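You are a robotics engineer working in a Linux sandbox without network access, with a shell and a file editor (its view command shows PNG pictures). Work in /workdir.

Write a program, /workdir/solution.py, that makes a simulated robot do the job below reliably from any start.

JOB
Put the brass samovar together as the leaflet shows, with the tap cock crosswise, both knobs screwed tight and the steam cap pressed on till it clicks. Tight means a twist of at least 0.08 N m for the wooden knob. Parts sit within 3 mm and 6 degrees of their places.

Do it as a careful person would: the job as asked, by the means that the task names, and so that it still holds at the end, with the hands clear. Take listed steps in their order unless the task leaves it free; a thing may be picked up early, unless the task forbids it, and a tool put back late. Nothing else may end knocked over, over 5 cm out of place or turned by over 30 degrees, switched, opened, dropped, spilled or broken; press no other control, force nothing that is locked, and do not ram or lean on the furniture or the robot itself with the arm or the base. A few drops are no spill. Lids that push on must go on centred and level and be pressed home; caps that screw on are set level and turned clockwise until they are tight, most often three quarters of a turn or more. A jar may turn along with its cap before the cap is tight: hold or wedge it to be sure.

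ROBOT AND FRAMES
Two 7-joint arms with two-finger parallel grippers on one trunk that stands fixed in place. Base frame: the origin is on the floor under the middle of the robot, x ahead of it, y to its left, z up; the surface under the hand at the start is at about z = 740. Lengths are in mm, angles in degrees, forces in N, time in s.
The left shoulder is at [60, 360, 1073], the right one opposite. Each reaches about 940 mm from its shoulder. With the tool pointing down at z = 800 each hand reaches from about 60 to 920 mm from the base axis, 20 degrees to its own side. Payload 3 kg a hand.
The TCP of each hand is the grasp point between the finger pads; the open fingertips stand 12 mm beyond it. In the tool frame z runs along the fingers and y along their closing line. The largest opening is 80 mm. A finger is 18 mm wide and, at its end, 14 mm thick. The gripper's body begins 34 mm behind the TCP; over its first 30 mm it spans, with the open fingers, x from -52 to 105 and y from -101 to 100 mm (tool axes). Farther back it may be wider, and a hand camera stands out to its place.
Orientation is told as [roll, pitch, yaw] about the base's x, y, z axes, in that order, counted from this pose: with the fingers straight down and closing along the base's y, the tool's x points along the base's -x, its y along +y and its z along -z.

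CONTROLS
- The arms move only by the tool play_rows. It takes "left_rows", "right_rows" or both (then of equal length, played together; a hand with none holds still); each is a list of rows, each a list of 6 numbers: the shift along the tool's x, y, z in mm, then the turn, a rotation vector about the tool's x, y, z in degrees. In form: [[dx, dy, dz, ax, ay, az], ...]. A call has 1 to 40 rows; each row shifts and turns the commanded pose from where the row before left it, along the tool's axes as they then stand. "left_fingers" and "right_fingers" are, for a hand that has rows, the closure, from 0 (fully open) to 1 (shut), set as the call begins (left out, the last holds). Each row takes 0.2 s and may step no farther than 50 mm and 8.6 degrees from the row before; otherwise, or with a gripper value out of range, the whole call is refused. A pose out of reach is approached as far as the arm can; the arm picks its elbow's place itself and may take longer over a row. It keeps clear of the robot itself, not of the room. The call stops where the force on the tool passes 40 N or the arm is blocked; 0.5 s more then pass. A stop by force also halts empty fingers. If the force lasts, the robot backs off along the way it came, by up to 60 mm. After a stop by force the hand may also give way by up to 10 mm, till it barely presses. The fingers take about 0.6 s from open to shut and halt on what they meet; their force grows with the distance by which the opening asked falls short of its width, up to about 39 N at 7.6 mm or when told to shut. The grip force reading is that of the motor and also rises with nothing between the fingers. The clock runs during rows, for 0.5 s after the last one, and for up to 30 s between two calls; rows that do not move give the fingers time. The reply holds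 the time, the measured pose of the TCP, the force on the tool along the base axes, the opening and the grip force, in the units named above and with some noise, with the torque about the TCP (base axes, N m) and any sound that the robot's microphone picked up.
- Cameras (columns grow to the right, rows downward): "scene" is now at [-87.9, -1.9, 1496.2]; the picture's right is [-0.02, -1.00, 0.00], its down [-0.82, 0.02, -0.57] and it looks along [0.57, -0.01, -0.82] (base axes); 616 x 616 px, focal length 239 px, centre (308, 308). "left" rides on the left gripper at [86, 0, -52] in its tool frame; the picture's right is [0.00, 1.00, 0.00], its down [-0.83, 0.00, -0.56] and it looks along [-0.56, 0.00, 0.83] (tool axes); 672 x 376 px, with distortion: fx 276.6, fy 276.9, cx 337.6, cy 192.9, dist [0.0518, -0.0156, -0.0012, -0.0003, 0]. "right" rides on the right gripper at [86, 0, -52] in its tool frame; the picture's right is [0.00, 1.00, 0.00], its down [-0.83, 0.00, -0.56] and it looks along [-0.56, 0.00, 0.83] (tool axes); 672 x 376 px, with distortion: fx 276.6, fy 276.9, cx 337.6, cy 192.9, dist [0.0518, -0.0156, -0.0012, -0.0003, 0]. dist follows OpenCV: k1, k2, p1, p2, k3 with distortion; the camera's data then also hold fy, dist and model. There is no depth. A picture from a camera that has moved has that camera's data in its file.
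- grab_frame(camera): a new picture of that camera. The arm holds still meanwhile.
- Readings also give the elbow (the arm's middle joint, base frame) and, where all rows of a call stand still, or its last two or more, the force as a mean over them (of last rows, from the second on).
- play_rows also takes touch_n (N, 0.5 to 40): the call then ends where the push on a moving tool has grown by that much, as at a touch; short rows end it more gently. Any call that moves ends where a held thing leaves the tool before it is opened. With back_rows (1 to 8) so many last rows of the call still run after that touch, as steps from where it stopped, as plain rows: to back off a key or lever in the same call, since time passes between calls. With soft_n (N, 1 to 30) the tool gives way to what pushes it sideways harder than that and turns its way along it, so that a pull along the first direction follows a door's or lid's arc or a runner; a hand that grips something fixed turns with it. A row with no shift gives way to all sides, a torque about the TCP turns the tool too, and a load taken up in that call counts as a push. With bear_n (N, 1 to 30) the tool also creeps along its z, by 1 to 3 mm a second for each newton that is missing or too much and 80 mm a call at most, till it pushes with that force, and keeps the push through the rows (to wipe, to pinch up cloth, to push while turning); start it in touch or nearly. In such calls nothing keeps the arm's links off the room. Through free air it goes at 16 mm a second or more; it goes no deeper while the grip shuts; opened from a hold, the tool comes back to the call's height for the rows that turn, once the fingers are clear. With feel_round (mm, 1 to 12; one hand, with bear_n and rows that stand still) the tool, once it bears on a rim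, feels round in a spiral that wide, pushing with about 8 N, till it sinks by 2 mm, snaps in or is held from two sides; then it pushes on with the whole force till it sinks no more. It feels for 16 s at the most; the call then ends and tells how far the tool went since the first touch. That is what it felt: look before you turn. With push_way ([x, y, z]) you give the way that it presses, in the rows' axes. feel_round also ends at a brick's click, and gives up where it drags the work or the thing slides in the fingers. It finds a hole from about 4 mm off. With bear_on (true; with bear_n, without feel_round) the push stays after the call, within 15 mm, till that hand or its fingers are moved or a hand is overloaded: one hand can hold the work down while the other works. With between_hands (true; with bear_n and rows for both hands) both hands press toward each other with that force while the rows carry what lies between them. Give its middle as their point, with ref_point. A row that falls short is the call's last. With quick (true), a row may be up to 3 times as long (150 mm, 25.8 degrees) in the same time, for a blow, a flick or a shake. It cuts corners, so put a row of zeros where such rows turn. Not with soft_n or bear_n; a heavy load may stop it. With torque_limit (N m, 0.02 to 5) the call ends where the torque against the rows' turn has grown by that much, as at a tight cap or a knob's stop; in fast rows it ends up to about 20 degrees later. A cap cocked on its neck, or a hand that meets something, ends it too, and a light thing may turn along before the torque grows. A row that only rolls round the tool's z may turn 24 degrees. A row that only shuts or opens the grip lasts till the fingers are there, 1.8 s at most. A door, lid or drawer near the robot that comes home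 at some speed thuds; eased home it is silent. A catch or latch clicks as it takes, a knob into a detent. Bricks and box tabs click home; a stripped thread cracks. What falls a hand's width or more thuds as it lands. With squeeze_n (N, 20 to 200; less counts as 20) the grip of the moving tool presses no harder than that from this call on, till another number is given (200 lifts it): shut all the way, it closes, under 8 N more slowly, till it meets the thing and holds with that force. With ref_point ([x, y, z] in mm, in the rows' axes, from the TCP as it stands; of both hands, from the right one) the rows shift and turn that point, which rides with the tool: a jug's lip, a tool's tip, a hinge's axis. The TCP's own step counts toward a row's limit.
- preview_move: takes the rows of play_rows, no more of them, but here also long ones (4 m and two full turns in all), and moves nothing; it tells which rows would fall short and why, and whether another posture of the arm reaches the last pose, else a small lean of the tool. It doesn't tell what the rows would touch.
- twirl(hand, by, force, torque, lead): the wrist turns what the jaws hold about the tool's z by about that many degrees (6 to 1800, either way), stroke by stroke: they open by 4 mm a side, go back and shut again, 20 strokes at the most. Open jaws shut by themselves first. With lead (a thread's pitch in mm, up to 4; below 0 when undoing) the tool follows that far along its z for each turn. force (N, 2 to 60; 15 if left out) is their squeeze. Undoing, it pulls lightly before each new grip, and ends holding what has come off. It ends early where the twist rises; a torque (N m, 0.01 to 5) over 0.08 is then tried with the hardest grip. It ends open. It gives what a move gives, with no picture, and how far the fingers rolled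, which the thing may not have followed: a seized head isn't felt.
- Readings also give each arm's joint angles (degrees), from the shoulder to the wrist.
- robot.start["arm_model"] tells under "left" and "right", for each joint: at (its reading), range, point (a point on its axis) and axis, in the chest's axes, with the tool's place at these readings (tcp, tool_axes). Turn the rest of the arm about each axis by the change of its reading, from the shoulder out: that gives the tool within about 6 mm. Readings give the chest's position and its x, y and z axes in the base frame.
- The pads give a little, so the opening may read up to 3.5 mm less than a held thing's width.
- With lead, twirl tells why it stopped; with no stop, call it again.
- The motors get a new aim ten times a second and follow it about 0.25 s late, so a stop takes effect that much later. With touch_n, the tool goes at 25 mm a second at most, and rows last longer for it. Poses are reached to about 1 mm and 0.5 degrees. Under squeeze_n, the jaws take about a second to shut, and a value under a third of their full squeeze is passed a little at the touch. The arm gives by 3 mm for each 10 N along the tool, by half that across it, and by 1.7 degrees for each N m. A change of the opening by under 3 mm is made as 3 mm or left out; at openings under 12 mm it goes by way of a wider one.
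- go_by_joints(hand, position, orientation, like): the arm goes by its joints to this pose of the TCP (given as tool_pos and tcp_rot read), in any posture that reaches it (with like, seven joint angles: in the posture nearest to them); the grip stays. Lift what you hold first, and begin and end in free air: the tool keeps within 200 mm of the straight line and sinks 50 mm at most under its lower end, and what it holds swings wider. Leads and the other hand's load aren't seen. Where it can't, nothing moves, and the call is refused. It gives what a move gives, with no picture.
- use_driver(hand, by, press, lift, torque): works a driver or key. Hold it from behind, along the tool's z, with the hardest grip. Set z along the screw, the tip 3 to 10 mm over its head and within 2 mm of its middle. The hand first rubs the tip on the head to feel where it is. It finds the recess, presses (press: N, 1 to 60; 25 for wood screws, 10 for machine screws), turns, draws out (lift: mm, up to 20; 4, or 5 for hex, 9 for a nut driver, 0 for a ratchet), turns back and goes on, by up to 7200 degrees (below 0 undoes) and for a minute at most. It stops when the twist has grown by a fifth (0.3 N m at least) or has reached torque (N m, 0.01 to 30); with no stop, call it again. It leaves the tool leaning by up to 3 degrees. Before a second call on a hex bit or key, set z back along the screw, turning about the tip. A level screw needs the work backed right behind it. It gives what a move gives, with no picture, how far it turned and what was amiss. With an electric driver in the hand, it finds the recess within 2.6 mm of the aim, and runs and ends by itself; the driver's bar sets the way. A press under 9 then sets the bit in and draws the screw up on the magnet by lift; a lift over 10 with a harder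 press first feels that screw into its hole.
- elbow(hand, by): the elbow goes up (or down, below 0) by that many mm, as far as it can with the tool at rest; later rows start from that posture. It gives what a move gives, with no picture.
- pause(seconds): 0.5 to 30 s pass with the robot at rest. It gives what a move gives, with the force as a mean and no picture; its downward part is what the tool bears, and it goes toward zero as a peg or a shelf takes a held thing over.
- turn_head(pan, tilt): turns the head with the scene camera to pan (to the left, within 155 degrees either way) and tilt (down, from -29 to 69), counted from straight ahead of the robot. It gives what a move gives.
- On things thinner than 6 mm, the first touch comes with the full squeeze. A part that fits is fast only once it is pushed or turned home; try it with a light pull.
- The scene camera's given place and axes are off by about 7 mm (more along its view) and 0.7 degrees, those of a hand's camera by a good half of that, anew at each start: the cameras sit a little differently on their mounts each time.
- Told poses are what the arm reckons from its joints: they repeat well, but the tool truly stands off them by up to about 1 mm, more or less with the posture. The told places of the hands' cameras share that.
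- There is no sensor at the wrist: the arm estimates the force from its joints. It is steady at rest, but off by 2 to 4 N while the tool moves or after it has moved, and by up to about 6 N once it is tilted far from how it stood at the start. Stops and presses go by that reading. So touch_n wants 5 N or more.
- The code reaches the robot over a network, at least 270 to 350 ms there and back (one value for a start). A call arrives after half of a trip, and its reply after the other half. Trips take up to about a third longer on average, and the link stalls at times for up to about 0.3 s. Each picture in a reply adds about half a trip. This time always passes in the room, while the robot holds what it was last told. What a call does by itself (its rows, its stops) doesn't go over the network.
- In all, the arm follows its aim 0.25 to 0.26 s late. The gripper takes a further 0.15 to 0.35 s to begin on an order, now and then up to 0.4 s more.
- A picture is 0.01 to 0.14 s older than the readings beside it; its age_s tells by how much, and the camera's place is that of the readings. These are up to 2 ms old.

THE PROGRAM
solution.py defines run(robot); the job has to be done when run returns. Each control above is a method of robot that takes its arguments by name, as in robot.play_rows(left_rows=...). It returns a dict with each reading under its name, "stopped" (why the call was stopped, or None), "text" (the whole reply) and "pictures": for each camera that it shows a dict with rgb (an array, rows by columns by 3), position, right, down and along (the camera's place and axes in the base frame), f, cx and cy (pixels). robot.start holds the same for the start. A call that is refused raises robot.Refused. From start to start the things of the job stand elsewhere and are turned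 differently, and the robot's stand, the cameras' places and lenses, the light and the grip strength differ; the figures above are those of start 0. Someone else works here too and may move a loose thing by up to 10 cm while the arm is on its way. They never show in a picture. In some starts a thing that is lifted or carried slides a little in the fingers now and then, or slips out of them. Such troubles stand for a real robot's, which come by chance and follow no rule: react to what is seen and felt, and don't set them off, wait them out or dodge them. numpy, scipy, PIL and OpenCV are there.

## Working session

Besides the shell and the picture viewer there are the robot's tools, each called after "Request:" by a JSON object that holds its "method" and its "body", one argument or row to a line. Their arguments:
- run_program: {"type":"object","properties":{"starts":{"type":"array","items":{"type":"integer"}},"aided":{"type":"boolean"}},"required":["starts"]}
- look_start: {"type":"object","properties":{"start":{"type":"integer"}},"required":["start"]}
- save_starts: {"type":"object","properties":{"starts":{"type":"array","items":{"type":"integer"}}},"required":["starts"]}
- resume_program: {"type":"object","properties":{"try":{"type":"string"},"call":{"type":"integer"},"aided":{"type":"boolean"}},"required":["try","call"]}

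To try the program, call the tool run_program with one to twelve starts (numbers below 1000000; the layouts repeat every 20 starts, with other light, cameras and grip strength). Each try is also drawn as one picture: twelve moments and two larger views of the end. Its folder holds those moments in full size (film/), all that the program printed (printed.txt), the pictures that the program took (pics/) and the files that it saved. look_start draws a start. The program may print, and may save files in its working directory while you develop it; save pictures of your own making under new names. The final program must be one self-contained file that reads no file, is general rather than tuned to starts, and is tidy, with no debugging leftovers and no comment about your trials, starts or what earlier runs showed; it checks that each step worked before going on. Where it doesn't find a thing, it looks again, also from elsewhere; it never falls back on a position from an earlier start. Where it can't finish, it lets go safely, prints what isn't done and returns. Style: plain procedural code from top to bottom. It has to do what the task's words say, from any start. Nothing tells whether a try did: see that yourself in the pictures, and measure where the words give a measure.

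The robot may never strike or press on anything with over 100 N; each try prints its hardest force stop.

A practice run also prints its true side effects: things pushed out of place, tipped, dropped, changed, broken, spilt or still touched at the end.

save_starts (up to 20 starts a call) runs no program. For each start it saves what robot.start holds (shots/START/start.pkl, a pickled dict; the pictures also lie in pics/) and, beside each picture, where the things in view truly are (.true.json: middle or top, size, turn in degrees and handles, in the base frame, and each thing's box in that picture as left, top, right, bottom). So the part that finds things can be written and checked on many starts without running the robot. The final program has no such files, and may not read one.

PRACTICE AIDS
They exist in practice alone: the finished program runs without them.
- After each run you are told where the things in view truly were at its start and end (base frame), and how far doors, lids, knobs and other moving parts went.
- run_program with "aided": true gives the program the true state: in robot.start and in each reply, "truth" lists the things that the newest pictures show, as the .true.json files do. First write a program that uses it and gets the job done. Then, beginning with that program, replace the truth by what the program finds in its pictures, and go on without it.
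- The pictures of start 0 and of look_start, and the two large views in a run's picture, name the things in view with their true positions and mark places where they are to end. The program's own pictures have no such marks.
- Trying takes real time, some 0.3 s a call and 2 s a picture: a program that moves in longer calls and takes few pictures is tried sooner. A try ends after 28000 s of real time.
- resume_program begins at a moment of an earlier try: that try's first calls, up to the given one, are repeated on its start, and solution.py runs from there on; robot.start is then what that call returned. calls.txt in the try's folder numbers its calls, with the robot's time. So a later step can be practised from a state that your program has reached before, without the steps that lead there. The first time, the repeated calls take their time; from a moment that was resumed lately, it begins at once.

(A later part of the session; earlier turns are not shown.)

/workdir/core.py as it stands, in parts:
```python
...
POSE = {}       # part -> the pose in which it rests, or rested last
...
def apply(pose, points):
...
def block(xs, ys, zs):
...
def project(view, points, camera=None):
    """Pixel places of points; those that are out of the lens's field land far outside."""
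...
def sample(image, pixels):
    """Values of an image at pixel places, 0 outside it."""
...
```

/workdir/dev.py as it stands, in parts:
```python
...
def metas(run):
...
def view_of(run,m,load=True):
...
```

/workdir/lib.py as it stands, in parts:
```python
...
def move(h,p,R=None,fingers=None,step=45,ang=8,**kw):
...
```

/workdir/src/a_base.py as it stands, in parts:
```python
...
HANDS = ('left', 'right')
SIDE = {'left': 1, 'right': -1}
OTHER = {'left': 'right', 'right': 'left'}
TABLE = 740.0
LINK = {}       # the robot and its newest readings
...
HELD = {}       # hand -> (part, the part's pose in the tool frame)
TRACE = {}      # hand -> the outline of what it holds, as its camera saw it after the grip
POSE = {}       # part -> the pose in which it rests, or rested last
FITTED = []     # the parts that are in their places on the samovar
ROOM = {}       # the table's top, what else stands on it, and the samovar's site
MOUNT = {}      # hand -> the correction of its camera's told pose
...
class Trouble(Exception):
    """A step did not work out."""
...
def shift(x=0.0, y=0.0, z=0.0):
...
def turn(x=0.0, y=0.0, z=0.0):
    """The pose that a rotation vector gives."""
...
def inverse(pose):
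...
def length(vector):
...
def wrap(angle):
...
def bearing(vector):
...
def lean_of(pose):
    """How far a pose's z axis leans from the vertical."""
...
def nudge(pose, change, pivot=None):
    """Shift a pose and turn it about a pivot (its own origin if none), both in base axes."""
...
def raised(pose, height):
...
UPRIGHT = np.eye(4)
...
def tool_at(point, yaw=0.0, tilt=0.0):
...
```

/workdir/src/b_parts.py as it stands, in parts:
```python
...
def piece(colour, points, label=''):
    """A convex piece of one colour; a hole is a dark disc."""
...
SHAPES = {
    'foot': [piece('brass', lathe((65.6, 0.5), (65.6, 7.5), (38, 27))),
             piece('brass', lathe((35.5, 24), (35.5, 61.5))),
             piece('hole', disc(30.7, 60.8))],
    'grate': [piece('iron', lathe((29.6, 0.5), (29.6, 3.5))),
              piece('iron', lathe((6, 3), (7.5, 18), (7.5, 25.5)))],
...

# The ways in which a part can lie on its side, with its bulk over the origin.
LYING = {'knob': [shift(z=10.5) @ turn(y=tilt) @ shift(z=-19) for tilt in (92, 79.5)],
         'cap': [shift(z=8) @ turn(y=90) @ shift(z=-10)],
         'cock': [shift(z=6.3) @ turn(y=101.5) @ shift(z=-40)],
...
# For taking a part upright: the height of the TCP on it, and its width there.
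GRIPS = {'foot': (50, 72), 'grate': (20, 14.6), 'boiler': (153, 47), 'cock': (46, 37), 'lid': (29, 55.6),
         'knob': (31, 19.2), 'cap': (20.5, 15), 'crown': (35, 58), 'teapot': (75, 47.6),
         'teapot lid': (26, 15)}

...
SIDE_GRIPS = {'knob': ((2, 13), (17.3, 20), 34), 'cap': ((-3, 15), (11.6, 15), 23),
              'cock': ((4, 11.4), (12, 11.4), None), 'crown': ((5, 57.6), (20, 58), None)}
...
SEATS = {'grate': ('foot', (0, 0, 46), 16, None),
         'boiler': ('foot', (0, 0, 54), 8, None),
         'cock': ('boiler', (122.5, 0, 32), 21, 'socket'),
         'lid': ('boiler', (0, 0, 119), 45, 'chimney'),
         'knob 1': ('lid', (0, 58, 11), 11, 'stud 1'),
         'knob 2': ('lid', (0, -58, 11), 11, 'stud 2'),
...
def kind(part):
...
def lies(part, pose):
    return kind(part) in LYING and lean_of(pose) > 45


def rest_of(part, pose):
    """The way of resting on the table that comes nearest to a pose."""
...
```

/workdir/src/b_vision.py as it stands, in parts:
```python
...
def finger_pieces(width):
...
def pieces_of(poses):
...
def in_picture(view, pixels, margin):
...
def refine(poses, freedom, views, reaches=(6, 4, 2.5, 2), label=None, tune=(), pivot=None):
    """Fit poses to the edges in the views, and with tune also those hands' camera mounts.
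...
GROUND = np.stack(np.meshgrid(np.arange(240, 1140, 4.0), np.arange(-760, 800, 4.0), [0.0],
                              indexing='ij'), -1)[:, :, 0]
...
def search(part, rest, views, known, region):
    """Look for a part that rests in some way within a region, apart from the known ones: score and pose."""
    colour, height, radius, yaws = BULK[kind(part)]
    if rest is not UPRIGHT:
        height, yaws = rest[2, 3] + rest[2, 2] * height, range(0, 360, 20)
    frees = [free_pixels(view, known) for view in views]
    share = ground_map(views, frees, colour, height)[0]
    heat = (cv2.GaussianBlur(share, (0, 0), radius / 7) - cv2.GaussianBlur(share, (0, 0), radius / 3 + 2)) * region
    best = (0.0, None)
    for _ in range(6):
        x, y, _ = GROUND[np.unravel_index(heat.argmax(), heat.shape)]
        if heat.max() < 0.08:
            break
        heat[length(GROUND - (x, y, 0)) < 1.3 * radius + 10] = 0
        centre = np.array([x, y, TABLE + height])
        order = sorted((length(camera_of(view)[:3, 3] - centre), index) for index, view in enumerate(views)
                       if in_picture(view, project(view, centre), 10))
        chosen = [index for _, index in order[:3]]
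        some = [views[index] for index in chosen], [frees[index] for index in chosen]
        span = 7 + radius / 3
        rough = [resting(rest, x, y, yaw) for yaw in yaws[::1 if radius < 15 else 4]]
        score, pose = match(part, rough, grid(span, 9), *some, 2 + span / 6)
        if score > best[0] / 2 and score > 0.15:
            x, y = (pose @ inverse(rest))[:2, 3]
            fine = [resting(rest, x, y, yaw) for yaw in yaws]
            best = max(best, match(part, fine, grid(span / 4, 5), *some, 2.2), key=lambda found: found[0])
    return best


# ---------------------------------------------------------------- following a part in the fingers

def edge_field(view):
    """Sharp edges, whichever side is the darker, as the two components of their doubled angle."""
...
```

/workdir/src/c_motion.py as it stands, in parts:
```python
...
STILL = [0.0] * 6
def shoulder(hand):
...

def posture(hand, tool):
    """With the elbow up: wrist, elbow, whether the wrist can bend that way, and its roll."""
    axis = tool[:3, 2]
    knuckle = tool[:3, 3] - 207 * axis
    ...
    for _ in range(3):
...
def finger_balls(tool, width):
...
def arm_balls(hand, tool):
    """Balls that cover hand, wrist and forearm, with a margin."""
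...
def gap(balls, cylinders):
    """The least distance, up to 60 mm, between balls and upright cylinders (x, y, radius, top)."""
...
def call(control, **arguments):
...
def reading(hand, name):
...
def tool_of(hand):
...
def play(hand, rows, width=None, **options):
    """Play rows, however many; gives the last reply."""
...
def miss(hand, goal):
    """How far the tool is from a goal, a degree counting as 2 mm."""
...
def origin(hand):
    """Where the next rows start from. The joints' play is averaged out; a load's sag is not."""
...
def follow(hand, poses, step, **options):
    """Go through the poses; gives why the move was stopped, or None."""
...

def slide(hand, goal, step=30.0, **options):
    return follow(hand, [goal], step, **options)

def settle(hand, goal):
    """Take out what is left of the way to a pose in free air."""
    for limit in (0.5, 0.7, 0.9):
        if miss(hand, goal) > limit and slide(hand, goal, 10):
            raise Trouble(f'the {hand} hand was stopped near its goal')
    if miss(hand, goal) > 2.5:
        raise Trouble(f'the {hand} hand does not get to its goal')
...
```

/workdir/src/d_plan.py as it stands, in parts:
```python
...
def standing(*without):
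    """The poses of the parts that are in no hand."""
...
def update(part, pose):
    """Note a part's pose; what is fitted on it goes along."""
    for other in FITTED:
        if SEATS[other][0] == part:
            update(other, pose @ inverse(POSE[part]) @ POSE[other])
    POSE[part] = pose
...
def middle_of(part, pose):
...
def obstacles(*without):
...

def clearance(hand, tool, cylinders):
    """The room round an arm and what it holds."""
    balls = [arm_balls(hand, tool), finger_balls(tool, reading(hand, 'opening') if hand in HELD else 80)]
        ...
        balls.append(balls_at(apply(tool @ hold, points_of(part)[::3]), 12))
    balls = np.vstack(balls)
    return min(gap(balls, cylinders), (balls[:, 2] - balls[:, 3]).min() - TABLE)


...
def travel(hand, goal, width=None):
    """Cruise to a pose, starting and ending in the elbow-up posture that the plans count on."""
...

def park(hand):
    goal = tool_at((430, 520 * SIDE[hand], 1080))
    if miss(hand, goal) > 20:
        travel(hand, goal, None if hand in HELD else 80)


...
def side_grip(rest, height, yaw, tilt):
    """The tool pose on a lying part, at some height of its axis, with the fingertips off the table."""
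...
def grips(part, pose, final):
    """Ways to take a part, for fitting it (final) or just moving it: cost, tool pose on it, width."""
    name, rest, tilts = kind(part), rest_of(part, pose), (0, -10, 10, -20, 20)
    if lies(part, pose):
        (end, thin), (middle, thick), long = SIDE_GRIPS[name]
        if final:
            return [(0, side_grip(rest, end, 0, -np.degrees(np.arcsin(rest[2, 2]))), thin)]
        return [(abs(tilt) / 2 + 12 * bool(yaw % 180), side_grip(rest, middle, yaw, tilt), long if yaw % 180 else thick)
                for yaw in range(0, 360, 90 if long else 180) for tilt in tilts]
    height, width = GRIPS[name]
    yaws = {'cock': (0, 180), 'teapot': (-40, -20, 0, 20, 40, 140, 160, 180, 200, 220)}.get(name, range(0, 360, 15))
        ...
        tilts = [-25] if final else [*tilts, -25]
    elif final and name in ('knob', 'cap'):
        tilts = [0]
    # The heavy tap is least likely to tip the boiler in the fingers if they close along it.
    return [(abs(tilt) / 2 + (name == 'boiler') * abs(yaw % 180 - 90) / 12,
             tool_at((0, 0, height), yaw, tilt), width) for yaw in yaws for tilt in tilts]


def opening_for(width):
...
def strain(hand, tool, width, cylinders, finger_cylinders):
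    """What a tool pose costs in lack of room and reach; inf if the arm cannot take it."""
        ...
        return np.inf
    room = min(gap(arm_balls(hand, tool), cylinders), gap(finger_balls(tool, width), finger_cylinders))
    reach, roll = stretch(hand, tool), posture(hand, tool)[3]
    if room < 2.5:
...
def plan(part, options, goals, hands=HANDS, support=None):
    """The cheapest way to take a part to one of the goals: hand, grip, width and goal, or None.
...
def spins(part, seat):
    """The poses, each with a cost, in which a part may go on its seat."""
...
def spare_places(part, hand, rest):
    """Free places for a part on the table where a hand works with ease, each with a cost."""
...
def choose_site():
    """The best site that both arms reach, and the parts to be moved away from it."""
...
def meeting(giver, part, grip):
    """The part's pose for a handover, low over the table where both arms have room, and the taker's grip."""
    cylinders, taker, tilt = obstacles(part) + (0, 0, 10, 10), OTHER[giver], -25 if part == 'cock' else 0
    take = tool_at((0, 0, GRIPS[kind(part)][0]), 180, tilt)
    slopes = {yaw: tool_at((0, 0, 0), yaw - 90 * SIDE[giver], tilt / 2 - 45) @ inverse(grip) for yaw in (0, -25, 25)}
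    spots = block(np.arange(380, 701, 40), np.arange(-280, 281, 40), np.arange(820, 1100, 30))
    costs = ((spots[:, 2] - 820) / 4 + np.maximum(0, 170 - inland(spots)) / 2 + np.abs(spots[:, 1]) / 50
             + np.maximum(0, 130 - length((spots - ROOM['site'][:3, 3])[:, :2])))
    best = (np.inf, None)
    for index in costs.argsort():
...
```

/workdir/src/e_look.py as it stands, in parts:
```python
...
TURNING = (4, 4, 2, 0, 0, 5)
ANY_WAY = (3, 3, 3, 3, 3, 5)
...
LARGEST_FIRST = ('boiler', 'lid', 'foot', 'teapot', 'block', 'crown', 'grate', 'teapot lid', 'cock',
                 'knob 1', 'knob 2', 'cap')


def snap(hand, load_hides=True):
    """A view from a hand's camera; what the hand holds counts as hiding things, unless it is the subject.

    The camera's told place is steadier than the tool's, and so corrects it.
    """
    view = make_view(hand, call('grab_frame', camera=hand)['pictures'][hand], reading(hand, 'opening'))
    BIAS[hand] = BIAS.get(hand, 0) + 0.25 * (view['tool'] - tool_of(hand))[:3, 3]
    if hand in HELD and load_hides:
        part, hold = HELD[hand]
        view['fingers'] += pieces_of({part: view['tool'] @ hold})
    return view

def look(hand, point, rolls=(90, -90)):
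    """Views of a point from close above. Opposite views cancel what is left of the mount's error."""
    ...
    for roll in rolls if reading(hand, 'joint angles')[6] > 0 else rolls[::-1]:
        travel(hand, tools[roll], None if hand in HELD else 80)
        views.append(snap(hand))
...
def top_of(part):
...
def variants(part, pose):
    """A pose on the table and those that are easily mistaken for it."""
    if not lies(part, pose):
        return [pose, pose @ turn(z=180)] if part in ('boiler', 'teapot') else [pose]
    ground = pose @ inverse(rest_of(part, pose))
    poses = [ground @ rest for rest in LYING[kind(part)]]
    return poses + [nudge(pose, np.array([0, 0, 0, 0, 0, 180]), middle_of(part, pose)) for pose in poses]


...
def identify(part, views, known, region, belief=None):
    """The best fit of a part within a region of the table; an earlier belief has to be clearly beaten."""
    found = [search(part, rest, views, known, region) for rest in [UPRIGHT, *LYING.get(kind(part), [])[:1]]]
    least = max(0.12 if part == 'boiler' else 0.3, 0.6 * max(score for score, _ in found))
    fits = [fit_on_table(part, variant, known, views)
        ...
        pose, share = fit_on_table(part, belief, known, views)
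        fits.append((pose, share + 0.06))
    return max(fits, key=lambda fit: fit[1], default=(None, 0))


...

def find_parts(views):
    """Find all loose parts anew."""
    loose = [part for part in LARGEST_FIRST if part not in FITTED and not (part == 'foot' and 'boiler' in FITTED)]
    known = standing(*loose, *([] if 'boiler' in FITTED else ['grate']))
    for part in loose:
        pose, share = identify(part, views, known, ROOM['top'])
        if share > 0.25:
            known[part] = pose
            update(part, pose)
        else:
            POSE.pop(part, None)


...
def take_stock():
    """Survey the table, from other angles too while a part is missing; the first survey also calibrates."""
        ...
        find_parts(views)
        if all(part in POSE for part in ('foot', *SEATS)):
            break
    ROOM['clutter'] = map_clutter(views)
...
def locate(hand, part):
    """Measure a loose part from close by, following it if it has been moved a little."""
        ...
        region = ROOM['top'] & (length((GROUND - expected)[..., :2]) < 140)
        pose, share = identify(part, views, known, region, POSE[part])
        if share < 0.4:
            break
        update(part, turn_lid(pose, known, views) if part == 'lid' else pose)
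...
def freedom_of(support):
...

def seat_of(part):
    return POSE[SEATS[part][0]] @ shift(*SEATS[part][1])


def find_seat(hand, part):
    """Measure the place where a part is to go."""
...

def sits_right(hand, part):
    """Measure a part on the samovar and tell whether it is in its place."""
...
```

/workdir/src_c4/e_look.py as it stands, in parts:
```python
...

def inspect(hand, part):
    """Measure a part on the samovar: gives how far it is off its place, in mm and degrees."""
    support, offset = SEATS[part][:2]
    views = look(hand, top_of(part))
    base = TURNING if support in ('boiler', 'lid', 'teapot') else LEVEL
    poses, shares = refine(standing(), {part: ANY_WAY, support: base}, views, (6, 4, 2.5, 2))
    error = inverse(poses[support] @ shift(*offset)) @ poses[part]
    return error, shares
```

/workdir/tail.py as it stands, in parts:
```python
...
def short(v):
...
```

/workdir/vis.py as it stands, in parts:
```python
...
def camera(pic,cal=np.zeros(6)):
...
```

View /tmp/m.png

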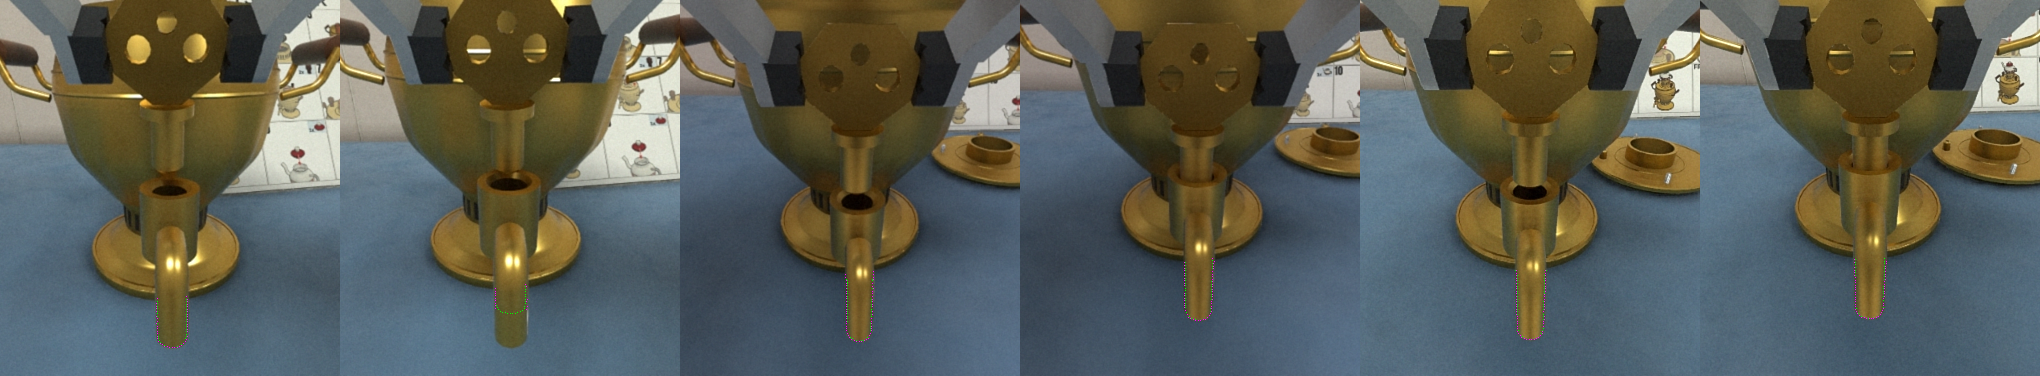

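```bash
cd /workdir && for s in 116 120 123 119 114; do echo "== $s"; awk '/>take_stock/{n++} n>=2' runs/016_start$s/log.txt | grep -E "identify" | sed -E 's/ +/ /g' | paste - - | sed -E 's/^ ?[0-9]+ #([0-9]+) >identify ([a-z 12]+) (\[[0-9]+\]|\(view view\)).*<identify/\1 \2 \3/' | grep -E "knob|cap" | head -9; done; echo; grep -h -A1 ">measure_offer" runs/016_*/log.txt | grep refine | sed -E 's/ +/ /g; s/.*refine 2 //; s/<.*> //' | tr '\n' ';'
```

```text
== 116
366 knob 1 [8] (<438.5 -198.1 751.2 y27.7 l88.0> 0.89)
366 knob 2 [8] (<643.0 -289.1 747.0 y86.3 l79.5> 0.42)
366 cap [8] (None 0)
384 knob 1 [16] (<438.6 -198.2 747.0 y-152.8 l79.5> 0.88)
384 knob 2 [16] (<643.6 -270.4 747.0 y-95.2 l79.5> 0.44)
384 cap [16] (None 0)
402 knob 1 [24] (<438.6 -198.1 751.2 y27.8 l88.0> 0.85)
402 knob 2 [24] (<643.7 -270.5 747.0 y-95.8 l79.5> 0.45)
402 cap [24] (None 0)
== 120
387 knob 2 [8] (<563.5 268.8 747.0 y-92.8 l79.5> 0.38)
387 cap [8] (None 0)
405 knob 2 [16] (<563.9 268.8 747.0 y-94.6 l79.5> 0.43)
405 cap [16] (None 0)
424 knob 2 [24] (<563.6 252.3 751.2 y-86.2 l88.0> 0.40)
424 cap [24] (None 0)
== 123
354 knob 2 [8] (<447.5 -183.7 751.2 y58.4 l88.0> 0.39)
354 cap [8] (None 0)
372 knob 2 [16] (<441.5 -191.7 740.0 y-0.7 l0.0> 0.41)
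372 cap [16] (None 0)
390 knob 2 [24] (<449.7 -185.2 747.0 y-136.6 l79.5> 0.43)
390 cap [24] (None 0)
== 119
315 knob 1 [8] (<513.0 301.3 751.2 y-120.0 l88.0> 0.85)
315 knob 2 [8] (<635.3 -279.2 751.2 y-91.2 l88.0> 0.85)
315 cap [8] (<569.3 423.3 748.0 y2.1 l90.0> 0.80)
351 knob 1 (view view) (<513.6 302.0 751.2 y-119.2 l88.0> 0.85)
417 knob 2 (view view) (<636.5 -279.4 751.2 y-90.1 l88.0> 0.87)
479 cap (view view) (<568.9 423.8 748.0 y-0.2 l90.0> 0.85)
543 cap [8] (None 0)
561 cap [16] (None 0)
579 cap [24] (None 0)
== 114
87 knob 1 [8] (<409.9 222.9 751.2 y-143.7 l88.0> 0.87)
87 knob 2 [8] (<469.1 -435.8 740.0 y-0.7 l0.0> 0.62)
87 cap [8] (<580.7 400.0 748.0 y-160.0 l90.0> 0.91)
231 knob 1 (view view) (<410.5 223.1 751.2 y-144.0 l88.0> 0.89)
259 knob 1 [8] (<526.0 312.4 751.2 y-131.4 l88.0> 0.91)
259 knob 2 [8] (<469.1 -435.7 740.0 y-0.3 l0.0> 0.51)
259 cap [8] (<580.6 400.0 748.0 y-159.7 l90.0> 0.86)
269 knob 1 (view view) (<526.6 312.5 751.2 y-131.4 l88.0> 0.94)
325 knob 2 (view view) (<475.0 -414.5 747.0 y-99.3 l79.5> 0.47)

knob 1 0.54 d[-0.7 -0.2 0.8];knob 1 0.71 d[ 0.7 -1.6 1.6];knob 2 0.68 d[ 0.3 -2. 0.4];cap 0.55 d[-1.1 1.7 0.6];knob 1 0.50 d[-0.4 -0.7 -0.1];knob 1 0.66 d[-1.3 -1.9 0.9];knob 2 0.35 d[-0.7 -1.4 -0.6];cap 0.50 d[ 0.5 -2.8 -0.1];knob 1 0.73 d[0.6 2.9 2. ];knob 2 0.67 d[-1.4 -1.6 0.9];cap 0.63 d[-0.5 -1.6 -0.6];knob 1 0.60 d[ 0.3 -0.4 0.8];knob 2 0.71 d[-1.9 0.3 1.3];cap 0.33 d[ 0.5 -3. 0.4];knob 1 0.63 d[-0.3 1.5 1. ];knob 2 0.55 d[-0.1 -0.2 0.9];knob 1 0.57 d[-1. -0.3 1.5];knob 2 0.66 d[ 0.2 -0.6 0.3];cap 0.39 d[ 0.7 -3. 0.3];knob 1 0.58 d[ 0.5 -0.6 2.5];knob 2 0.58 d[-1.8 0.1 0.4];cap 0.43 d[0.4 2.3 1.9];knob 1 0.58 d[-0.7 -0.5 0.4];knob 2 0.48 d[-2.6 1.9 1.5];
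```

```bash
cd /workdir && cat > t15.py <<'E'
from dev import *
def spout_end(view):
    heights=np.arange(24,-2,-0.5)
    profile=sample(view['edges']['brass'],project(view,apply(POSE['boiler'],block([157],(-1.5,0,1.5),heights)))).reshape(3,-1).mean(0)
    f=profile[:-2]-profile[2:]
    return heights[1+f.argmax()],f.max().round(2)
for run in sys.argv[1:]:
    M=metas(run); out=[]
    for m in M:
        if m['tag'].split('/')[-1].startswith('insert_cock'):
            v=view_of(run,m); out.append('%.1f %.2f'%spout_end(v))
    print(run,out)
E
python3 t15.py $(cd runs; ls -d 016*); grep -h "<identify" runs/016_*/log.txt | wc -l; grep -h -B14 -A0 "<identify" runs/016_*/log.txt | grep -E ">identify.*view view|<identify" | sed -E 's/ +/ /g' | awk '/>identify/{p=$4" "$5; next} p{gsub(/\)/,"",$NF); print p,$NF; p=""}' | sed 's/(view//' | sort | awk '{k=$1; v=$NF; if(!(k in mn)||v<mn[k])mn[k]=v; n[k]++} END{for(k in mn)print k,mn[k],n[k]}'
```

```text
016_start112 ['13.0 0.23', '13.5 0.27']
016_start113 ['12.5 0.29', '1.5 0.28']
016_start114 ['13.0 0.20', '13.5 0.23']
016_start115 ['14.5 0.19', '14.0 0.22']
016_start116 ['15.0 0.18', '14.0 0.21']
016_start117 ['12.5 0.22', '13.0 0.25']
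016_start118 ['14.0 0.26', '15.0 0.26']
016_start119 ['13.5 0.18', '14.5 0.22']
016_start120 ['14.5 0.25', '14.5 0.29']
016_start121 ['15.0 0.16', '15.0 0.19']
016_start122 ['14.0 0.24', '14.0 0.26']
016_start123 ['13.5 0.19', '14.0 0.23']
586
crown 0.91 7
cap 0.77 14
lid 0.45 16
cock 0.81 19
foot 0.73 13
knob 0.39 43
teapot 0.72 12
grate 0.93 14
boiler 0.59 13
```

```bash
cd /workdir && rm -rf src_c5 && cp -r src src_c5 && python3 - <<'E'
def edit(f,*pairs):
    s=open(f).read()
    for a,b in pairs:
        assert s.count(a)==1,(f,a,s.count(a))
        s=s.replace(a,b)
    open(f,'w').write(s)
edit('src/a_base.py',
("TRACE = {}      # hand -> the outline of what it holds, as its camera saw it after the grip\n",""),
("FITTED = []     # the parts that are in their places on the samovar\n",
 "FITTED = []     # the parts that are on the samovar\nFAST = set()    # the parts that were felt or heard to go home\nFAULTY = set()  # the fitted parts that could not be put right\n"))
edit('src/b_parts.py',
("""# The ways in which a part can lie on its side, with its bulk over the origin.
LYING = {'knob': [shift(z=10.5) @ turn(y=tilt) @ shift(z=-19) for tilt in (92, 79.5)],
""","""# The ways in which a part can lie on its side or on its head, with its bulk over the origin.
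LYING = {'knob': [*(shift(z=10.5) @ turn(y=tilt) @ shift(z=-19) for tilt in (92, 79.5)), shift(z=34.3) @ turn(y=180)],
"""),
("'lid': (29, 55.6)","'lid': (31, 55.6)"),("'teapot': (75, 47.6)","'teapot': (75.5, 47.6)"),("'teapot lid': (26, 15)","'teapot lid': (29, 15)"),
("return kind(part) in LYING and lean_of(pose) > 45","return kind(part) in LYING and pose[2, 2] < 0.7"))
s=open('src/b_vision.py').read()
s=s[:s.index("\n\n# ---------------------------------------------------------------- following a part in the fingers")]+"\n"
open('src/b_vision.py','w').write(s)
edit('src/b_vision.py',
("""                       if in_picture(view, project(view, centre), 10))
""","""                       if sample(frees[index], project(view, centre[None]))[0] > 0.5)
"""))
edit('src/d_plan.py',
("        if SEATS[other][0] == part:\n","        if SEATS[other][0] == part and other in POSE:\n"),
("""    name, rest, tilts = kind(part), rest_of(part, pose), (0, -10, 10, -20, 20)
    if lies(part, pose):
""","""    name, rest, tilts = kind(part), rest_of(part, pose), (0, -10, 10, -20, 20)
    if rest[2, 2] < -0.7:
        return [(abs(tilt) / 2, side_grip(rest, -1.5, yaw, tilt), SIDE_GRIPS[name][0][1])
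                for yaw in range(0, 360, 15) for tilt in ([50] if final else tilts)]
    if lies(part, pose):
"""),
("""        return [(abs(tilt) / 2 + 12 * bool(yaw % 180), side_grip(rest, middle, yaw, tilt), long if yaw % 180 else thick)
                for yaw in range(0, 360, 90 if long else 180) for tilt in tilts]
""","""        return [(abs(tilt) / 2 + abs(skew) + 12 * bool(yaw % 180), side_grip(rest, middle, yaw + skew, tilt),
                 long if yaw % 180 else thick)
                for yaw in range(0, 360, 90 if long else 180) for tilt in (*tilts, -30, 30) for skew in (0, -15, 15)]
"""),
("""    elif final and name in ('knob', 'cap'):
        tilts = [0]
""","""    elif final and name in ('knob', 'cap'):
        tilts = [0]
    elif name == 'lid' and 'knob 1' in FITTED:
        yaws = [yaw for yaw in yaws if 30 <= yaw % 90 <= 60]
"""),
("""             tool_at((0, 0, height), yaw, tilt), width) for yaw in yaws for tilt in tilts]
""","""             tool_at((0, 0, height + (name != 'cock') * abs(tilt) / 10), yaw, tilt), width)
            for yaw in yaws for tilt in tilts]
"""),
("""    room = min(gap(arm_balls(hand, tool), cylinders), gap(finger_balls(tool, width), finger_cylinders))
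""","""    room = min(room_round(arm_balls(hand, tool), cylinders) + 2, gap(finger_balls(tool, width), finger_cylinders))
"""),
("""def clearance(hand, tool, cylinders):
""","""def room_round(balls, cylinders):
    return min(gap(balls, cylinders), (balls[:, 2] - balls[:, 3]).min() - TABLE)


def clearance(hand, tool, cylinders):
"""),
("""    balls = np.vstack(balls)
    return min(gap(balls, cylinders), (balls[:, 2] - balls[:, 3]).min() - TABLE)
""","""    return room_round(np.vstack(balls), cylinders)
"""),
("""    cylinders, taker, tilt = obstacles(part) + (0, 0, 10, 10), OTHER[giver], -25 if part == 'cock' else 0
    take = tool_at((0, 0, GRIPS[kind(part)][0]), 180, tilt)
    slopes = {yaw: tool_at((0, 0, 0), yaw - 90 * SIDE[giver], tilt / 2 - 45) @ inverse(grip) for yaw in (0, -25, 25)}
""","""    cylinders, taker = obstacles(part) + (0, 0, 10, 10), OTHER[giver]
    take = tool_at((0, 0, GRIPS[kind(part)][0]), 180 + bearing(grip[:3, 2]), -25 if part == 'cock' else 0)
    tilt = -np.degrees(np.arccos(grip[:3, 2] @ take[:3, 2])) / 2
    slopes = {yaw: tool_at((0, 0, 0), yaw - 90 * SIDE[giver], tilt) @ inverse(grip) for yaw in (0, -25, 25)}
"""),
("""             + np.maximum(0, 130 - length((spots - ROOM['site'][:3, 3])[:, :2])))
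""","""             + np.maximum(0, 130 - length((spots - POSE['foot'][:3, 3])[:, :2])))
"""))
edit('src/e_look.py',
("""                 'knob 1', 'knob 2', 'cap')
""","""                 'knob 2', 'knob 1', 'cap')
"""),
("def snap(hand, load_hides=True):\n    \"\"\"A view from a hand's camera; what the hand holds counts as hiding things, unless it is the subject.\n\n    The camera's told place is steadier than the tool's, and so corrects it.\n    \"\"\"\n",
 "def snap(hand):\n    \"\"\"A view from a hand's camera. Its told place is steadier than the tool's, and so corrects that.\"\"\"\n"),
("""    if hand in HELD and load_hides:
        part, hold = HELD[hand]
        view['fingers'] += pieces_of({part: view['tool'] @ hold})
""",""),
("travel(hand, tools[roll], None if hand in HELD else 80)","travel(hand, tools[roll], 80)"),
("""    if not lies(part, pose):
        return [pose, pose @ turn(z=180)] if part in ('boiler', 'teapot') else [pose]
    ground = pose @ inverse(rest_of(part, pose))
    poses = [ground @ rest for rest in LYING[kind(part)]]
    return poses + [nudge(pose, np.array([0, 0, 0, 0, 0, 180]), middle_of(part, pose)) for pose in poses]
""","""    if part in ('boiler', 'teapot') or lean_of(pose) > 45:
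        return [pose, nudge(pose, np.array([0, 0, 0, 0, 0, 180]), middle_of(part, pose))]
    return [pose]
"""),
("""    \"\"\"The best fit of a part within a region of the table; an earlier belief has to be clearly beaten.\"\"\"
    found = [search(part, rest, views, known, region) for rest in [UPRIGHT, *LYING.get(kind(part), [])[:1]]]
""","""    \"\"\"The pose of a part within a region of the table, or None; an earlier belief has to be clearly beaten.\"\"\"
    found = [search(part, rest, views, known, region) for rest in [UPRIGHT, *LYING.get(kind(part), [])]]
"""),
("""        fits.append((pose, share + 0.06))
    return max(fits, key=lambda fit: fit[1], default=(None, 0))
""","""        fits.append((pose, share + 0.04))
    return max([(None, 0.52 if kind(part) in LYING else 0.33), *fits], key=lambda fit: fit[1])[0]
"""),
("""def find_parts(views):
    \"\"\"Find all loose parts anew.\"\"\"
    loose = [part for part in LARGEST_FIRST if part not in FITTED and not (part == 'foot' and 'boiler' in FITTED)]
    known = standing(*loose, *([] if 'boiler' in FITTED else ['grate']))
    for part in loose:
        pose, share = identify(part, views, known, ROOM['top'])
        if share > 0.25:
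            known[part] = pose
            update(part, pose)
        else:
            POSE.pop(part, None)
""","""def find_samovar(views):
    \"\"\"Follow the samovar if it has been pushed along the table.\"\"\"
    if refine(standing(), {'boiler': TURNING}, views, (9, 6, 4, 2.5, 2))[1]['boiler'] < 0.35:
        region = length((GROUND - POSE['boiler'][:3, 3])[..., :2]) < 150
        pose = search('boiler', shift(*SEATS['boiler'][1]), views, standing('foot', *FITTED), region)[1]
        if pose is None:
            raise Trouble('the samovar is not to be seen')
        update('foot', shift(*(pose - POSE['boiler'])[:2, 3]) @ POSE['foot'])


def find_parts(views):
    \"\"\"Find all loose parts anew.\"\"\"
    begun = 'boiler' in FITTED
    if begun:
        find_samovar(views)
    loose = [part for part in LARGEST_FIRST if part not in FITTED and not (part == 'foot' and begun)]
    known = standing(*loose, *([] if begun else ['grate']))
    for part in loose:
        pose = identify(part, views, known, ROOM['top'])
        if pose is None:
            POSE.pop(part, None)
        else:
            known[part] = pose
            update(part, pose)


def missing():
    return [part for part in ('foot', *SEATS) if part not in POSE and part not in FITTED]
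"""),
("        if all(part in POSE for part in ('foot', *SEATS)):\n","        if not missing():\n"),
("""        pose, share = identify(part, views, known, region, POSE[part])
        if share < 0.4:
""","""        pose = identify(part, views, known, region, POSE[part])
        if pose is None:
"""),
("""def seat_of(part):
    return POSE[SEATS[part][0]] @ shift(*SEATS[part][1])
""","""def seat_of(part):
    \"\"\"Where a part belongs. Tightening the knobs drags the lid clockwise, so it goes on a little short.\"\"\"
    lead = 2.5 if part == 'lid' and 'knob 2' not in FITTED else 0
    return POSE[SEATS[part][0]] @ shift(*SEATS[part][1]) @ turn(z=lead)
"""))
s=open('src/e_look.py').read()
s=s[:s.index("def sits_right(hand, part):")]+'''def inspect(hand, part):
    """Measure a part on the samovar: is it down in its place, and does it point the right way?"""
    support = SEATS[part][0]
    for rolls in ((90, -90), (60, 0, -60)):
        views = look(hand, top_of(part), rolls)
        poses, shares = refine(standing(), {part: ANY_WAY, support: freedom_of(support)}, views, (8, 6, 4, 2.5, 2))
        if shares[part] > 0.3:
            break
    else:
        raise Trouble(f'the {part} is not on the {support}')
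    update(support, raised(poses[support], POSE[support][2, 3] - poses[support][2, 3]))
    error = inverse(raised(seat_of(part), (poses[support] - POSE[support])[2, 3])) @ poses[part]
    # A knob or the cap hides its own mark on the lid, which leaves the lid's turn uncertain.
    play_round = 8 if support == 'lid' else 3.2
    seated = length(error[:2, 3]) < play_round and -5 < error[2, 3] < 3 and lean_of(error) < 4
    yaw = bearing(error[:3, 0]) if part in ('boiler', 'cock', 'lid', 'teapot') else 0
    update(part, seat_of(part) @ (shift(*error[:2, 3]) @ turn(z=yaw) if seated else error))
    return seated, part == 'boiler' or abs(wrap(2 * yaw) / 2) < 3.2


def spout_end(hand):
    """The height on the boiler at which a hand's camera, in front of the tap, sees the spout end."""
    view, heights = snap(hand), np.arange(24, -2, -0.5)
    pixels = project(view, apply(POSE['boiler'], block([157], (-1.5, 0, 1.5), heights)))
    profile = sample(view['edges']['brass'], pixels).reshape(3, -1).mean(0)
    falls = profile[:-2] - profile[2:]
    return heights[1 + falls.argmax()] if falls.max() > 0.07 else None
'''
open('src/e_look.py','w').write(s)
E
cat > src/f_task.py <<'E'


# ---------------------------------------------------------------- taking and setting down

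def squeeze(hand, part, pose, grip, width):
    """Shut the fingers on a part, farther back if they jam on its shoulder, and check that they have it."""
    for _ in range(3):
        settle(hand, pose @ grip)
        jammed = play(hand, [STILL] * 2, 0)['stopped']
        if not jammed and -5 < reading(hand, 'opening') - width < 4:
            HELD[hand] = (part, inverse(grip))
            return
        play(hand, [STILL] * 2, opening_for(width))
        if not jammed:
            break
        grip = grip @ shift(z=-1.5)
    raise Trouble(f'the {hand} hand did not get the {part}')


def grasp(hand, part, grip, width):
    """Take hold of a part, after a last look that it is still there; the foot hides a grate that is in it."""
    tool = POSE[part] @ grip
    travel(hand, raised(tool, 55), opening_for(width))
    if part != 'grate' or POSE[part][2, 3] < TABLE + 20:
        poses, shares = refine(standing(), {part: (1, 1, 1, 0, 0, 0)}, [snap(hand)], (3, 2))
        if shares[part] < 0.15 or length((poses[part] - POSE[part])[:2, 3]) > 2.5:
            raise Trouble(f'the {part} is no longer where it was seen')
    move(hand, raised(tool, 4), 5, touch_n=8)
    squeeze(hand, part, POSE[part], grip, width)


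def pick(hand, part, grip, width):
    grasp(hand, part, grip, width)
    move(hand, raised(tool_of(hand), 25), 10)


def tool_for(hand, pose):
    """The tool pose that brings what a hand holds to a pose."""
    return pose @ inverse(HELD[hand][1])


def release(hand):
    """Open the fingers and draw them away upward."""
    del HELD[hand]
    tool = tool_of(hand)
    play(hand, [STILL] * 2, opening_for(reading(hand, 'opening')))
    slide(hand, raised(tool, 45), 15)


def lower(hand, goal, touch=6):
    """Let a held part sink till it touches; gives how far above its goal that was."""
    tool = tool_for(hand, goal)
    slide(hand, raised(tool, -6), 2, touch_n=touch)
    if reading(hand, 'opening') < 6:
        raise Trouble(f'the {HELD[hand][0]} has slipped from the {hand} hand')
    return tool_of(hand)[2, 3] - tool[2, 3]


def set_down(hand, place):
    part = HELD[hand][0]
    travel(hand, tool_for(hand, raised(place, 35)))
    lower(hand, place)
    release(hand)
    update(part, place)


def set_aside(hand):
    """Set what a hand holds down on a free place."""
    part, hold = HELD[hand]
    rest = UPRIGHT if hold[2, 2] < -0.8 else rest_of(part, POSE[part])
    cylinders, width = obstacles(), opening_for(reading(hand, 'opening'))
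    places = [(cost + strain(hand, tool_for(hand, place), width, cylinders, cylinders), place)
              for cost, place in spare_places(part, hand, rest)]
    cost, place = min(places, key=lambda option: option[0])
    if cost == np.inf:
        raise Trouble(f'there is no free place for the {part}')
    set_down(hand, place)


def hand_over(giver):
    """Pass a part that is held by its lower end to the other hand, which takes it by its upper end."""
    taker, (part, hold) = OTHER[giver], HELD[giver]
    pose, take = meeting(giver, part, inverse(hold))
    width, views = GRIPS[kind(part)][1], []
    travel(giver, tool_for(giver, pose))
    pose = tool_of(giver) @ hold
    back = pose @ shift(z=75) @ take
    travel(taker, back @ shift(z=-45), max(45, opening_for(width)))
    for tool in (back @ turn(z=80 * SIDE[giver]), back):
        move(taker, tool, 30)
        views.append(snap(taker))
        views[-1]['fingers'] += [(shape, tool_of(giver)) for shape in finger_pieces(reading(giver, 'opening'))]
    if reading(giver, 'opening') < 6:
        raise Trouble(f'the {part} has slipped from the {giver} hand')
    poses, shares = refine({part: pose}, {part: (2.5, 2.5, 2.5, 0.5, 0.5, 0.5)}, views, (10, 6, 4, 2.5, 2))
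    if shares[part] > 0.25:
        pose = poses[part]
    move(taker, pose @ shift(z=30) @ take, 15, width=opening_for(width))
    move(taker, pose @ take, 4, touch_n=8)
    squeeze(taker, part, pose, take, width)
    del HELD[giver]
    POSE[part] = pose
    play(giver, [STILL] * 2, min(80, max(width, reading(giver, 'opening')) + 17))
    slide(giver, tool_of(giver) @ shift(z=-70), 15)
    move(taker, tool_of(taker) @ shift(z=-25), 15)
    park(giver)


def rearrange(part):
    """Carry a part to a free place. One that lies is stood up there, if a hand can get at its lower end."""
    def choose(hands):
        pose = POSE[part]
        choice = lies(part, pose) and plan(part, grips(part, pose, True), [(0, None)], hands)
        for hand in hands:
            choice = choice or plan(part, grips(part, pose, False), spare_places(part, hand, rest_of(part, pose)), [hand])
        if not choice:
            raise Trouble(f'the {part} cannot be taken where it is')
        return choice

    hand = choose(hands_for(POSE[part]))[0]
    locate(hand, part)
    _, grip, width, place = choose([hand])
    pick(hand, part, grip, width)
    if place is None:
        hand_over(hand)
        set_aside(OTHER[hand])
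    else:
        set_down(hand, place)


# ---------------------------------------------------------------- fitting

PROBES = [(0, 0)] + [(radius * np.cos(angle), radius * np.sin(angle))
                     for radius, count in ((1.2, 6), (2.4, 10), (3.6, 14))
                     for angle in np.linspace(0, 2 * np.pi, count, endpoint=False)]


def hover(hand, goal, height):
    travel(hand, tool_for(hand, raised(goal, height + 30)))
    move(hand, tool_for(hand, raised(goal, height)), 4, touch_n=7)


def insert(hand, part, goal):
    """Lower a part onto its seat, feeling round where it meets a rim. The lid's last rim is 6 mm high."""
    height = SEATS[part][2] + 6
    home = 4.5 if part == 'lid' else min(SEATS[part][2] - 1.5, 9.5)
    hover(hand, goal, height)
    for x, y in PROBES:
        aim = shift(x, y) @ goal
        settle(hand, tool_for(hand, raised(aim, height)))
        height = lower(hand, aim, 8 if part == 'cap' else 6)
        if height < -4.5:
            raise Trouble(f'there is nothing under the {part}')
        if height < home:
            return
        height += 3
        move(hand, tool_for(hand, raised(aim, height)), 5)
    raise Trouble(f'the {part} does not go into its place')


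def insert_cock(hand, goal):
    """The boiler tips under a push on its tap too light to feel, so the camera watches whether the tap gives."""
    hover(hand, goal, 27)
    for offset in (0, -1.8, 1.8, -3.6, 3.6, -5.4, 5.4):
        tool = tool_for(hand, goal @ shift(x=offset))
        settle(hand, raised(tool, 27))
        at_rest = spout_end(hand)
        if at_rest is None:
            raise Trouble('the tap is not to be seen')
        for height in (16.5, 9):
            move(hand, raised(tool, height), 2)
            end = spout_end(hand)
            if end is None or end < at_rest - 2.7:
                break
        else:
            move(hand, raised(tool, 1.2), 2)
            return
        move(hand, raised(tool, 27), 3)
    raise Trouble('the cock does not go into the tap')


def screw_tight(hand):
    """Twirl a knob down, back on the stud's axis after each turn; tells whether it got tight."""
    axis = tool_of(hand)
    for _ in range(10):
        stopped = call('twirl', hand=hand, by=360, force=15, torque=0.13, lead=0.8)['stopped']
        if 'torque asked' in str(stopped):
            return True
        if reading(hand, 'opening') < 6:
            break
        settle(hand, tool_at((*axis[:2, 3], tool_of(hand)[2, 3]), bearing(-tool_of(hand)[:3, 0])))
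    return False


def press(hand, forces):
    """Push down ever harder till there is a click, then take the push off again; tells whether it clicked."""
    for force in forces:
        if 'snap' not in LINK['heard']:
            play(hand, [STILL] * 10, bear_n=force)
    for _ in range(3):
        push = reading(hand, 'wrist_force')[2]
        if push > 4:
            slide(hand, raised(tool_of(hand), 0.3 * (push - 2)), 3)
    return 'snap' in LINK['heard']


def press_cap(hand):
    """Press the cap on in the grip or, if it takes more than the grip holds, with the shut fingertips."""
    tool = tool_of(hand)
    if press(hand, (12, 20)):
        return True
    play(hand, [STILL] * 2, opening_for(reading(hand, 'opening')))
    slide(hand, raised(tool, 22), 10)
    play(hand, [STILL] * 2, 0)
    slide(hand, raised(tool, 22) @ shift(y=5), 5)
    return press(hand, (8, 16, 24, 30))


def fasten(hand, part, goal):
    """Make a part that is in its place fast in the way it takes, and let go of it."""
    fast = screw_tight(hand) if kind(part) == 'knob' else part != 'cap' or press_cap(hand)
    if fast:
        FAST.add(part)
    release(hand)
    update(part, goal)


def put_in(hand, part, goal):
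    FAST.discard(part)
    LINK['heard'] = ''
    if part == 'cock':
        insert_cock(hand, goal)
    else:
        insert(hand, part, goal)
    fasten(hand, part, goal)


def plan_fitting(part, seat, hands):
    return plan(part, grips(part, POSE[part], True), spins(part, seat), hands, SEATS[part][0])


def take_for_fitting(part):
    """Get a part from the table into a hand that can fit it: gives the hand and the part's goal."""
    for _ in range(5):
        choice = not lies(part, POSE[part]) and plan_fitting(part, seat_of(part), HANDS)
        if not choice:
            rearrange(part)
            continue
        hand = choice[0]
        seat = find_seat(hand, part)
        locate(hand, part)
        choice = not lies(part, POSE[part]) and plan_fitting(part, seat, [hand])
        if choice:
            _, grip, width, goal = choice
            pick(hand, part, grip, width)
            return hand, goal
    raise Trouble(f'there is no way to take the {part}')


def put_right(hand, part):
    """Check a part on the samovar; one that is loose, turned or askew is taken hold of again and put right."""
    for tries_left in (2, 1, 0):
        fast = part in FAST or kind(part) not in ('grate', 'knob', 'cap')
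        seated, straight = (fast, True) if part == 'grate' else inspect(hand, part)
        if fast and seated and straight:
            FAULTY.discard(part)
            return
        choice = tries_left and plan_fitting(part, seat_of(part), HANDS)
        if not choice:
            break
        hand, grip, width, goal = choice
        park(OTHER[hand])
        if SEATS[part][0] == 'lid':
            grasp(hand, part, grip, width)
            fasten(hand, part, POSE[part])
        elif seated:
            grasp(hand, part, grip, width)
            follow(hand, [tool_for(hand, raised(pose, 1.5)) for pose in (POSE[part], goal)], 1)
            move(hand, tool_for(hand, goal), 1)
            fasten(hand, part, goal)
        else:
            pick(hand, part, grip, width)
            put_in(hand, part, goal)
    FAULTY.add(part)


def fit(part):
    """Fit a part. One that is nowhere on the table may have dropped into its place."""
    if part in POSE:
        hand, goal = take_for_fitting(part)
        put_in(hand, part, goal)
    else:
        hand = hands_for(seat_of(part))[0]
        POSE[part] = seat_of(part)
    put_right(hand, part)
    FITTED.append(part)
    if SEATS[part][0] == 'lid':
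        SHAPES['lid'] += [piece(shape['colour'], shape['points'] + SEATS[part][1]) for shape in SHAPES[kind(part)]]
        del POSE[part]


# ---------------------------------------------------------------- the job

def prepare_site():
    """Stand the foot where both arms reach it, with room all round."""
    def choose(hands):
        choice = plan('foot', grips('foot', POSE['foot'], True), spins('foot', ROOM['site']), hands)
        if not choice:
            raise Trouble('the foot cannot be taken where it is')
        return choice

    ROOM['site'], crowding = choose_site()
    for part in crowding:
        rearrange(part)
    if length((ROOM['site'] - POSE['foot'])[:2, 3]) > 5:
        hand = choose(HANDS)[0]
        locate(hand, 'foot')
        _, grip, width, place = choose([hand])
        pick(hand, 'foot', grip, width)
        set_down(hand, place)


def assemble():
    """Go on with the leaflet from where the work stands. The screwing may have turned the lid and the cock."""
    if 'boiler' not in FITTED:
        prepare_site()
    for part in list(SEATS)[len(FITTED):]:
        if part == 'crown':
            put_right(hands_for(POSE['lid'])[0], 'lid')
            put_right(hands_for(POSE['cock'])[0], 'cock')
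        fit(part)
    put_right(hands_for(POSE['cock'])[0], 'cock')


def let_go():
    """Get both hands free and clear, setting down what they hold."""
    call('pause', seconds=1.5)
    for hand in HANDS:
        if hand in HELD and reading(hand, 'opening') < 6:
            del HELD[hand]
        if hand in HELD and HELD[hand][0] in FITTED:
            release(hand)
        elif miss(hand, parking(hand)) > 20:
            slide(hand, tool_of(hand) @ shift(z=-55), 10)
    for hand in list(HELD):
        park(OTHER[hand])
        set_aside(hand)
    for hand in HANDS:
        park(hand)


def run(robot):
    LINK.update(robot=robot, readings=robot.start, heard='')
    ROOM['clutter'] = np.zeros((0, 4))
    for attempt in range(12):
        try:
            if attempt:
                let_go()
            take_stock()
            if set(missing()) - set(list(SEATS)[len(FITTED):][:1]):
                print('not to be found:', ', '.join(missing()))
            else:
                assemble()
            break
        except (Trouble, robot.Refused) as trouble:
            print(trouble)
    try:
        let_go()
    except (Trouble, robot.Refused) as trouble:
        print(trouble)
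    undone = [part for part in SEATS if part not in FITTED or part in FAULTY]
    print('not done: ' + ', '.join(undone) if undone else 'the samovar is put together')
E
python3 - <<'E'
def edit(f,*pairs):
    s=open(f).read()
    for a,b in pairs:
        assert s.count(a)==1,(f,a,s.count(a))
        s=s.replace(a,b)
    open(f,'w').write(s)
edit('/workdir/src/c_motion.py',
("""def settle(hand, goal):
    \"\"\"Take out what is left of the way to a pose in free air.\"\"\"
    for limit in (0.5, 0.7, 0.9):
        if miss(hand, goal) > limit and slide(hand, goal, 10):
            raise Trouble(f'the {hand} hand was stopped near its goal')
""","""def move(hand, goal, step, **options):
    \"\"\"A straight move that nothing should stop.\"\"\"
    stopped = slide(hand, goal, step, **options)
    if stopped:
        raise Trouble(f'the {hand} hand was stopped ({stopped})')


def settle(hand, goal):
    \"\"\"Take out what is left of the way to a pose in free air.\"\"\"
    for limit in (0.5, 0.7, 0.9):
        if miss(hand, goal) > limit:
            move(hand, goal, 10)
"""),
("def slide(hand, goal, step=30.0, **options):","def slide(hand, goal, step, **options):"),
("""def posture(hand, tool):
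""","""def hands_for(pose):
    \"\"\"Both hands, first the one for which a place is at the easier distance.\"\"\"
    return sorted(HANDS, key=lambda hand: abs(length((pose[:3, 3] - shoulder(hand))[:2]) - 500))


def posture(hand, tool):
"""))
edit('/workdir/src/d_plan.py',
("""def park(hand):
    goal = tool_at((430, 520 * SIDE[hand], 1080))
    if miss(hand, goal) > 20:
        travel(hand, goal, None if hand in HELD else 80)
""","""def parking(hand):
    return tool_at((430, 520 * SIDE[hand], 1080))


def park(hand):
    if miss(hand, parking(hand)) > 20:
        travel(hand, parking(hand), None if hand in HELD else 80)
"""))
E
python3 build.py && python3 -c "import core"
```

```text
(no output)
```

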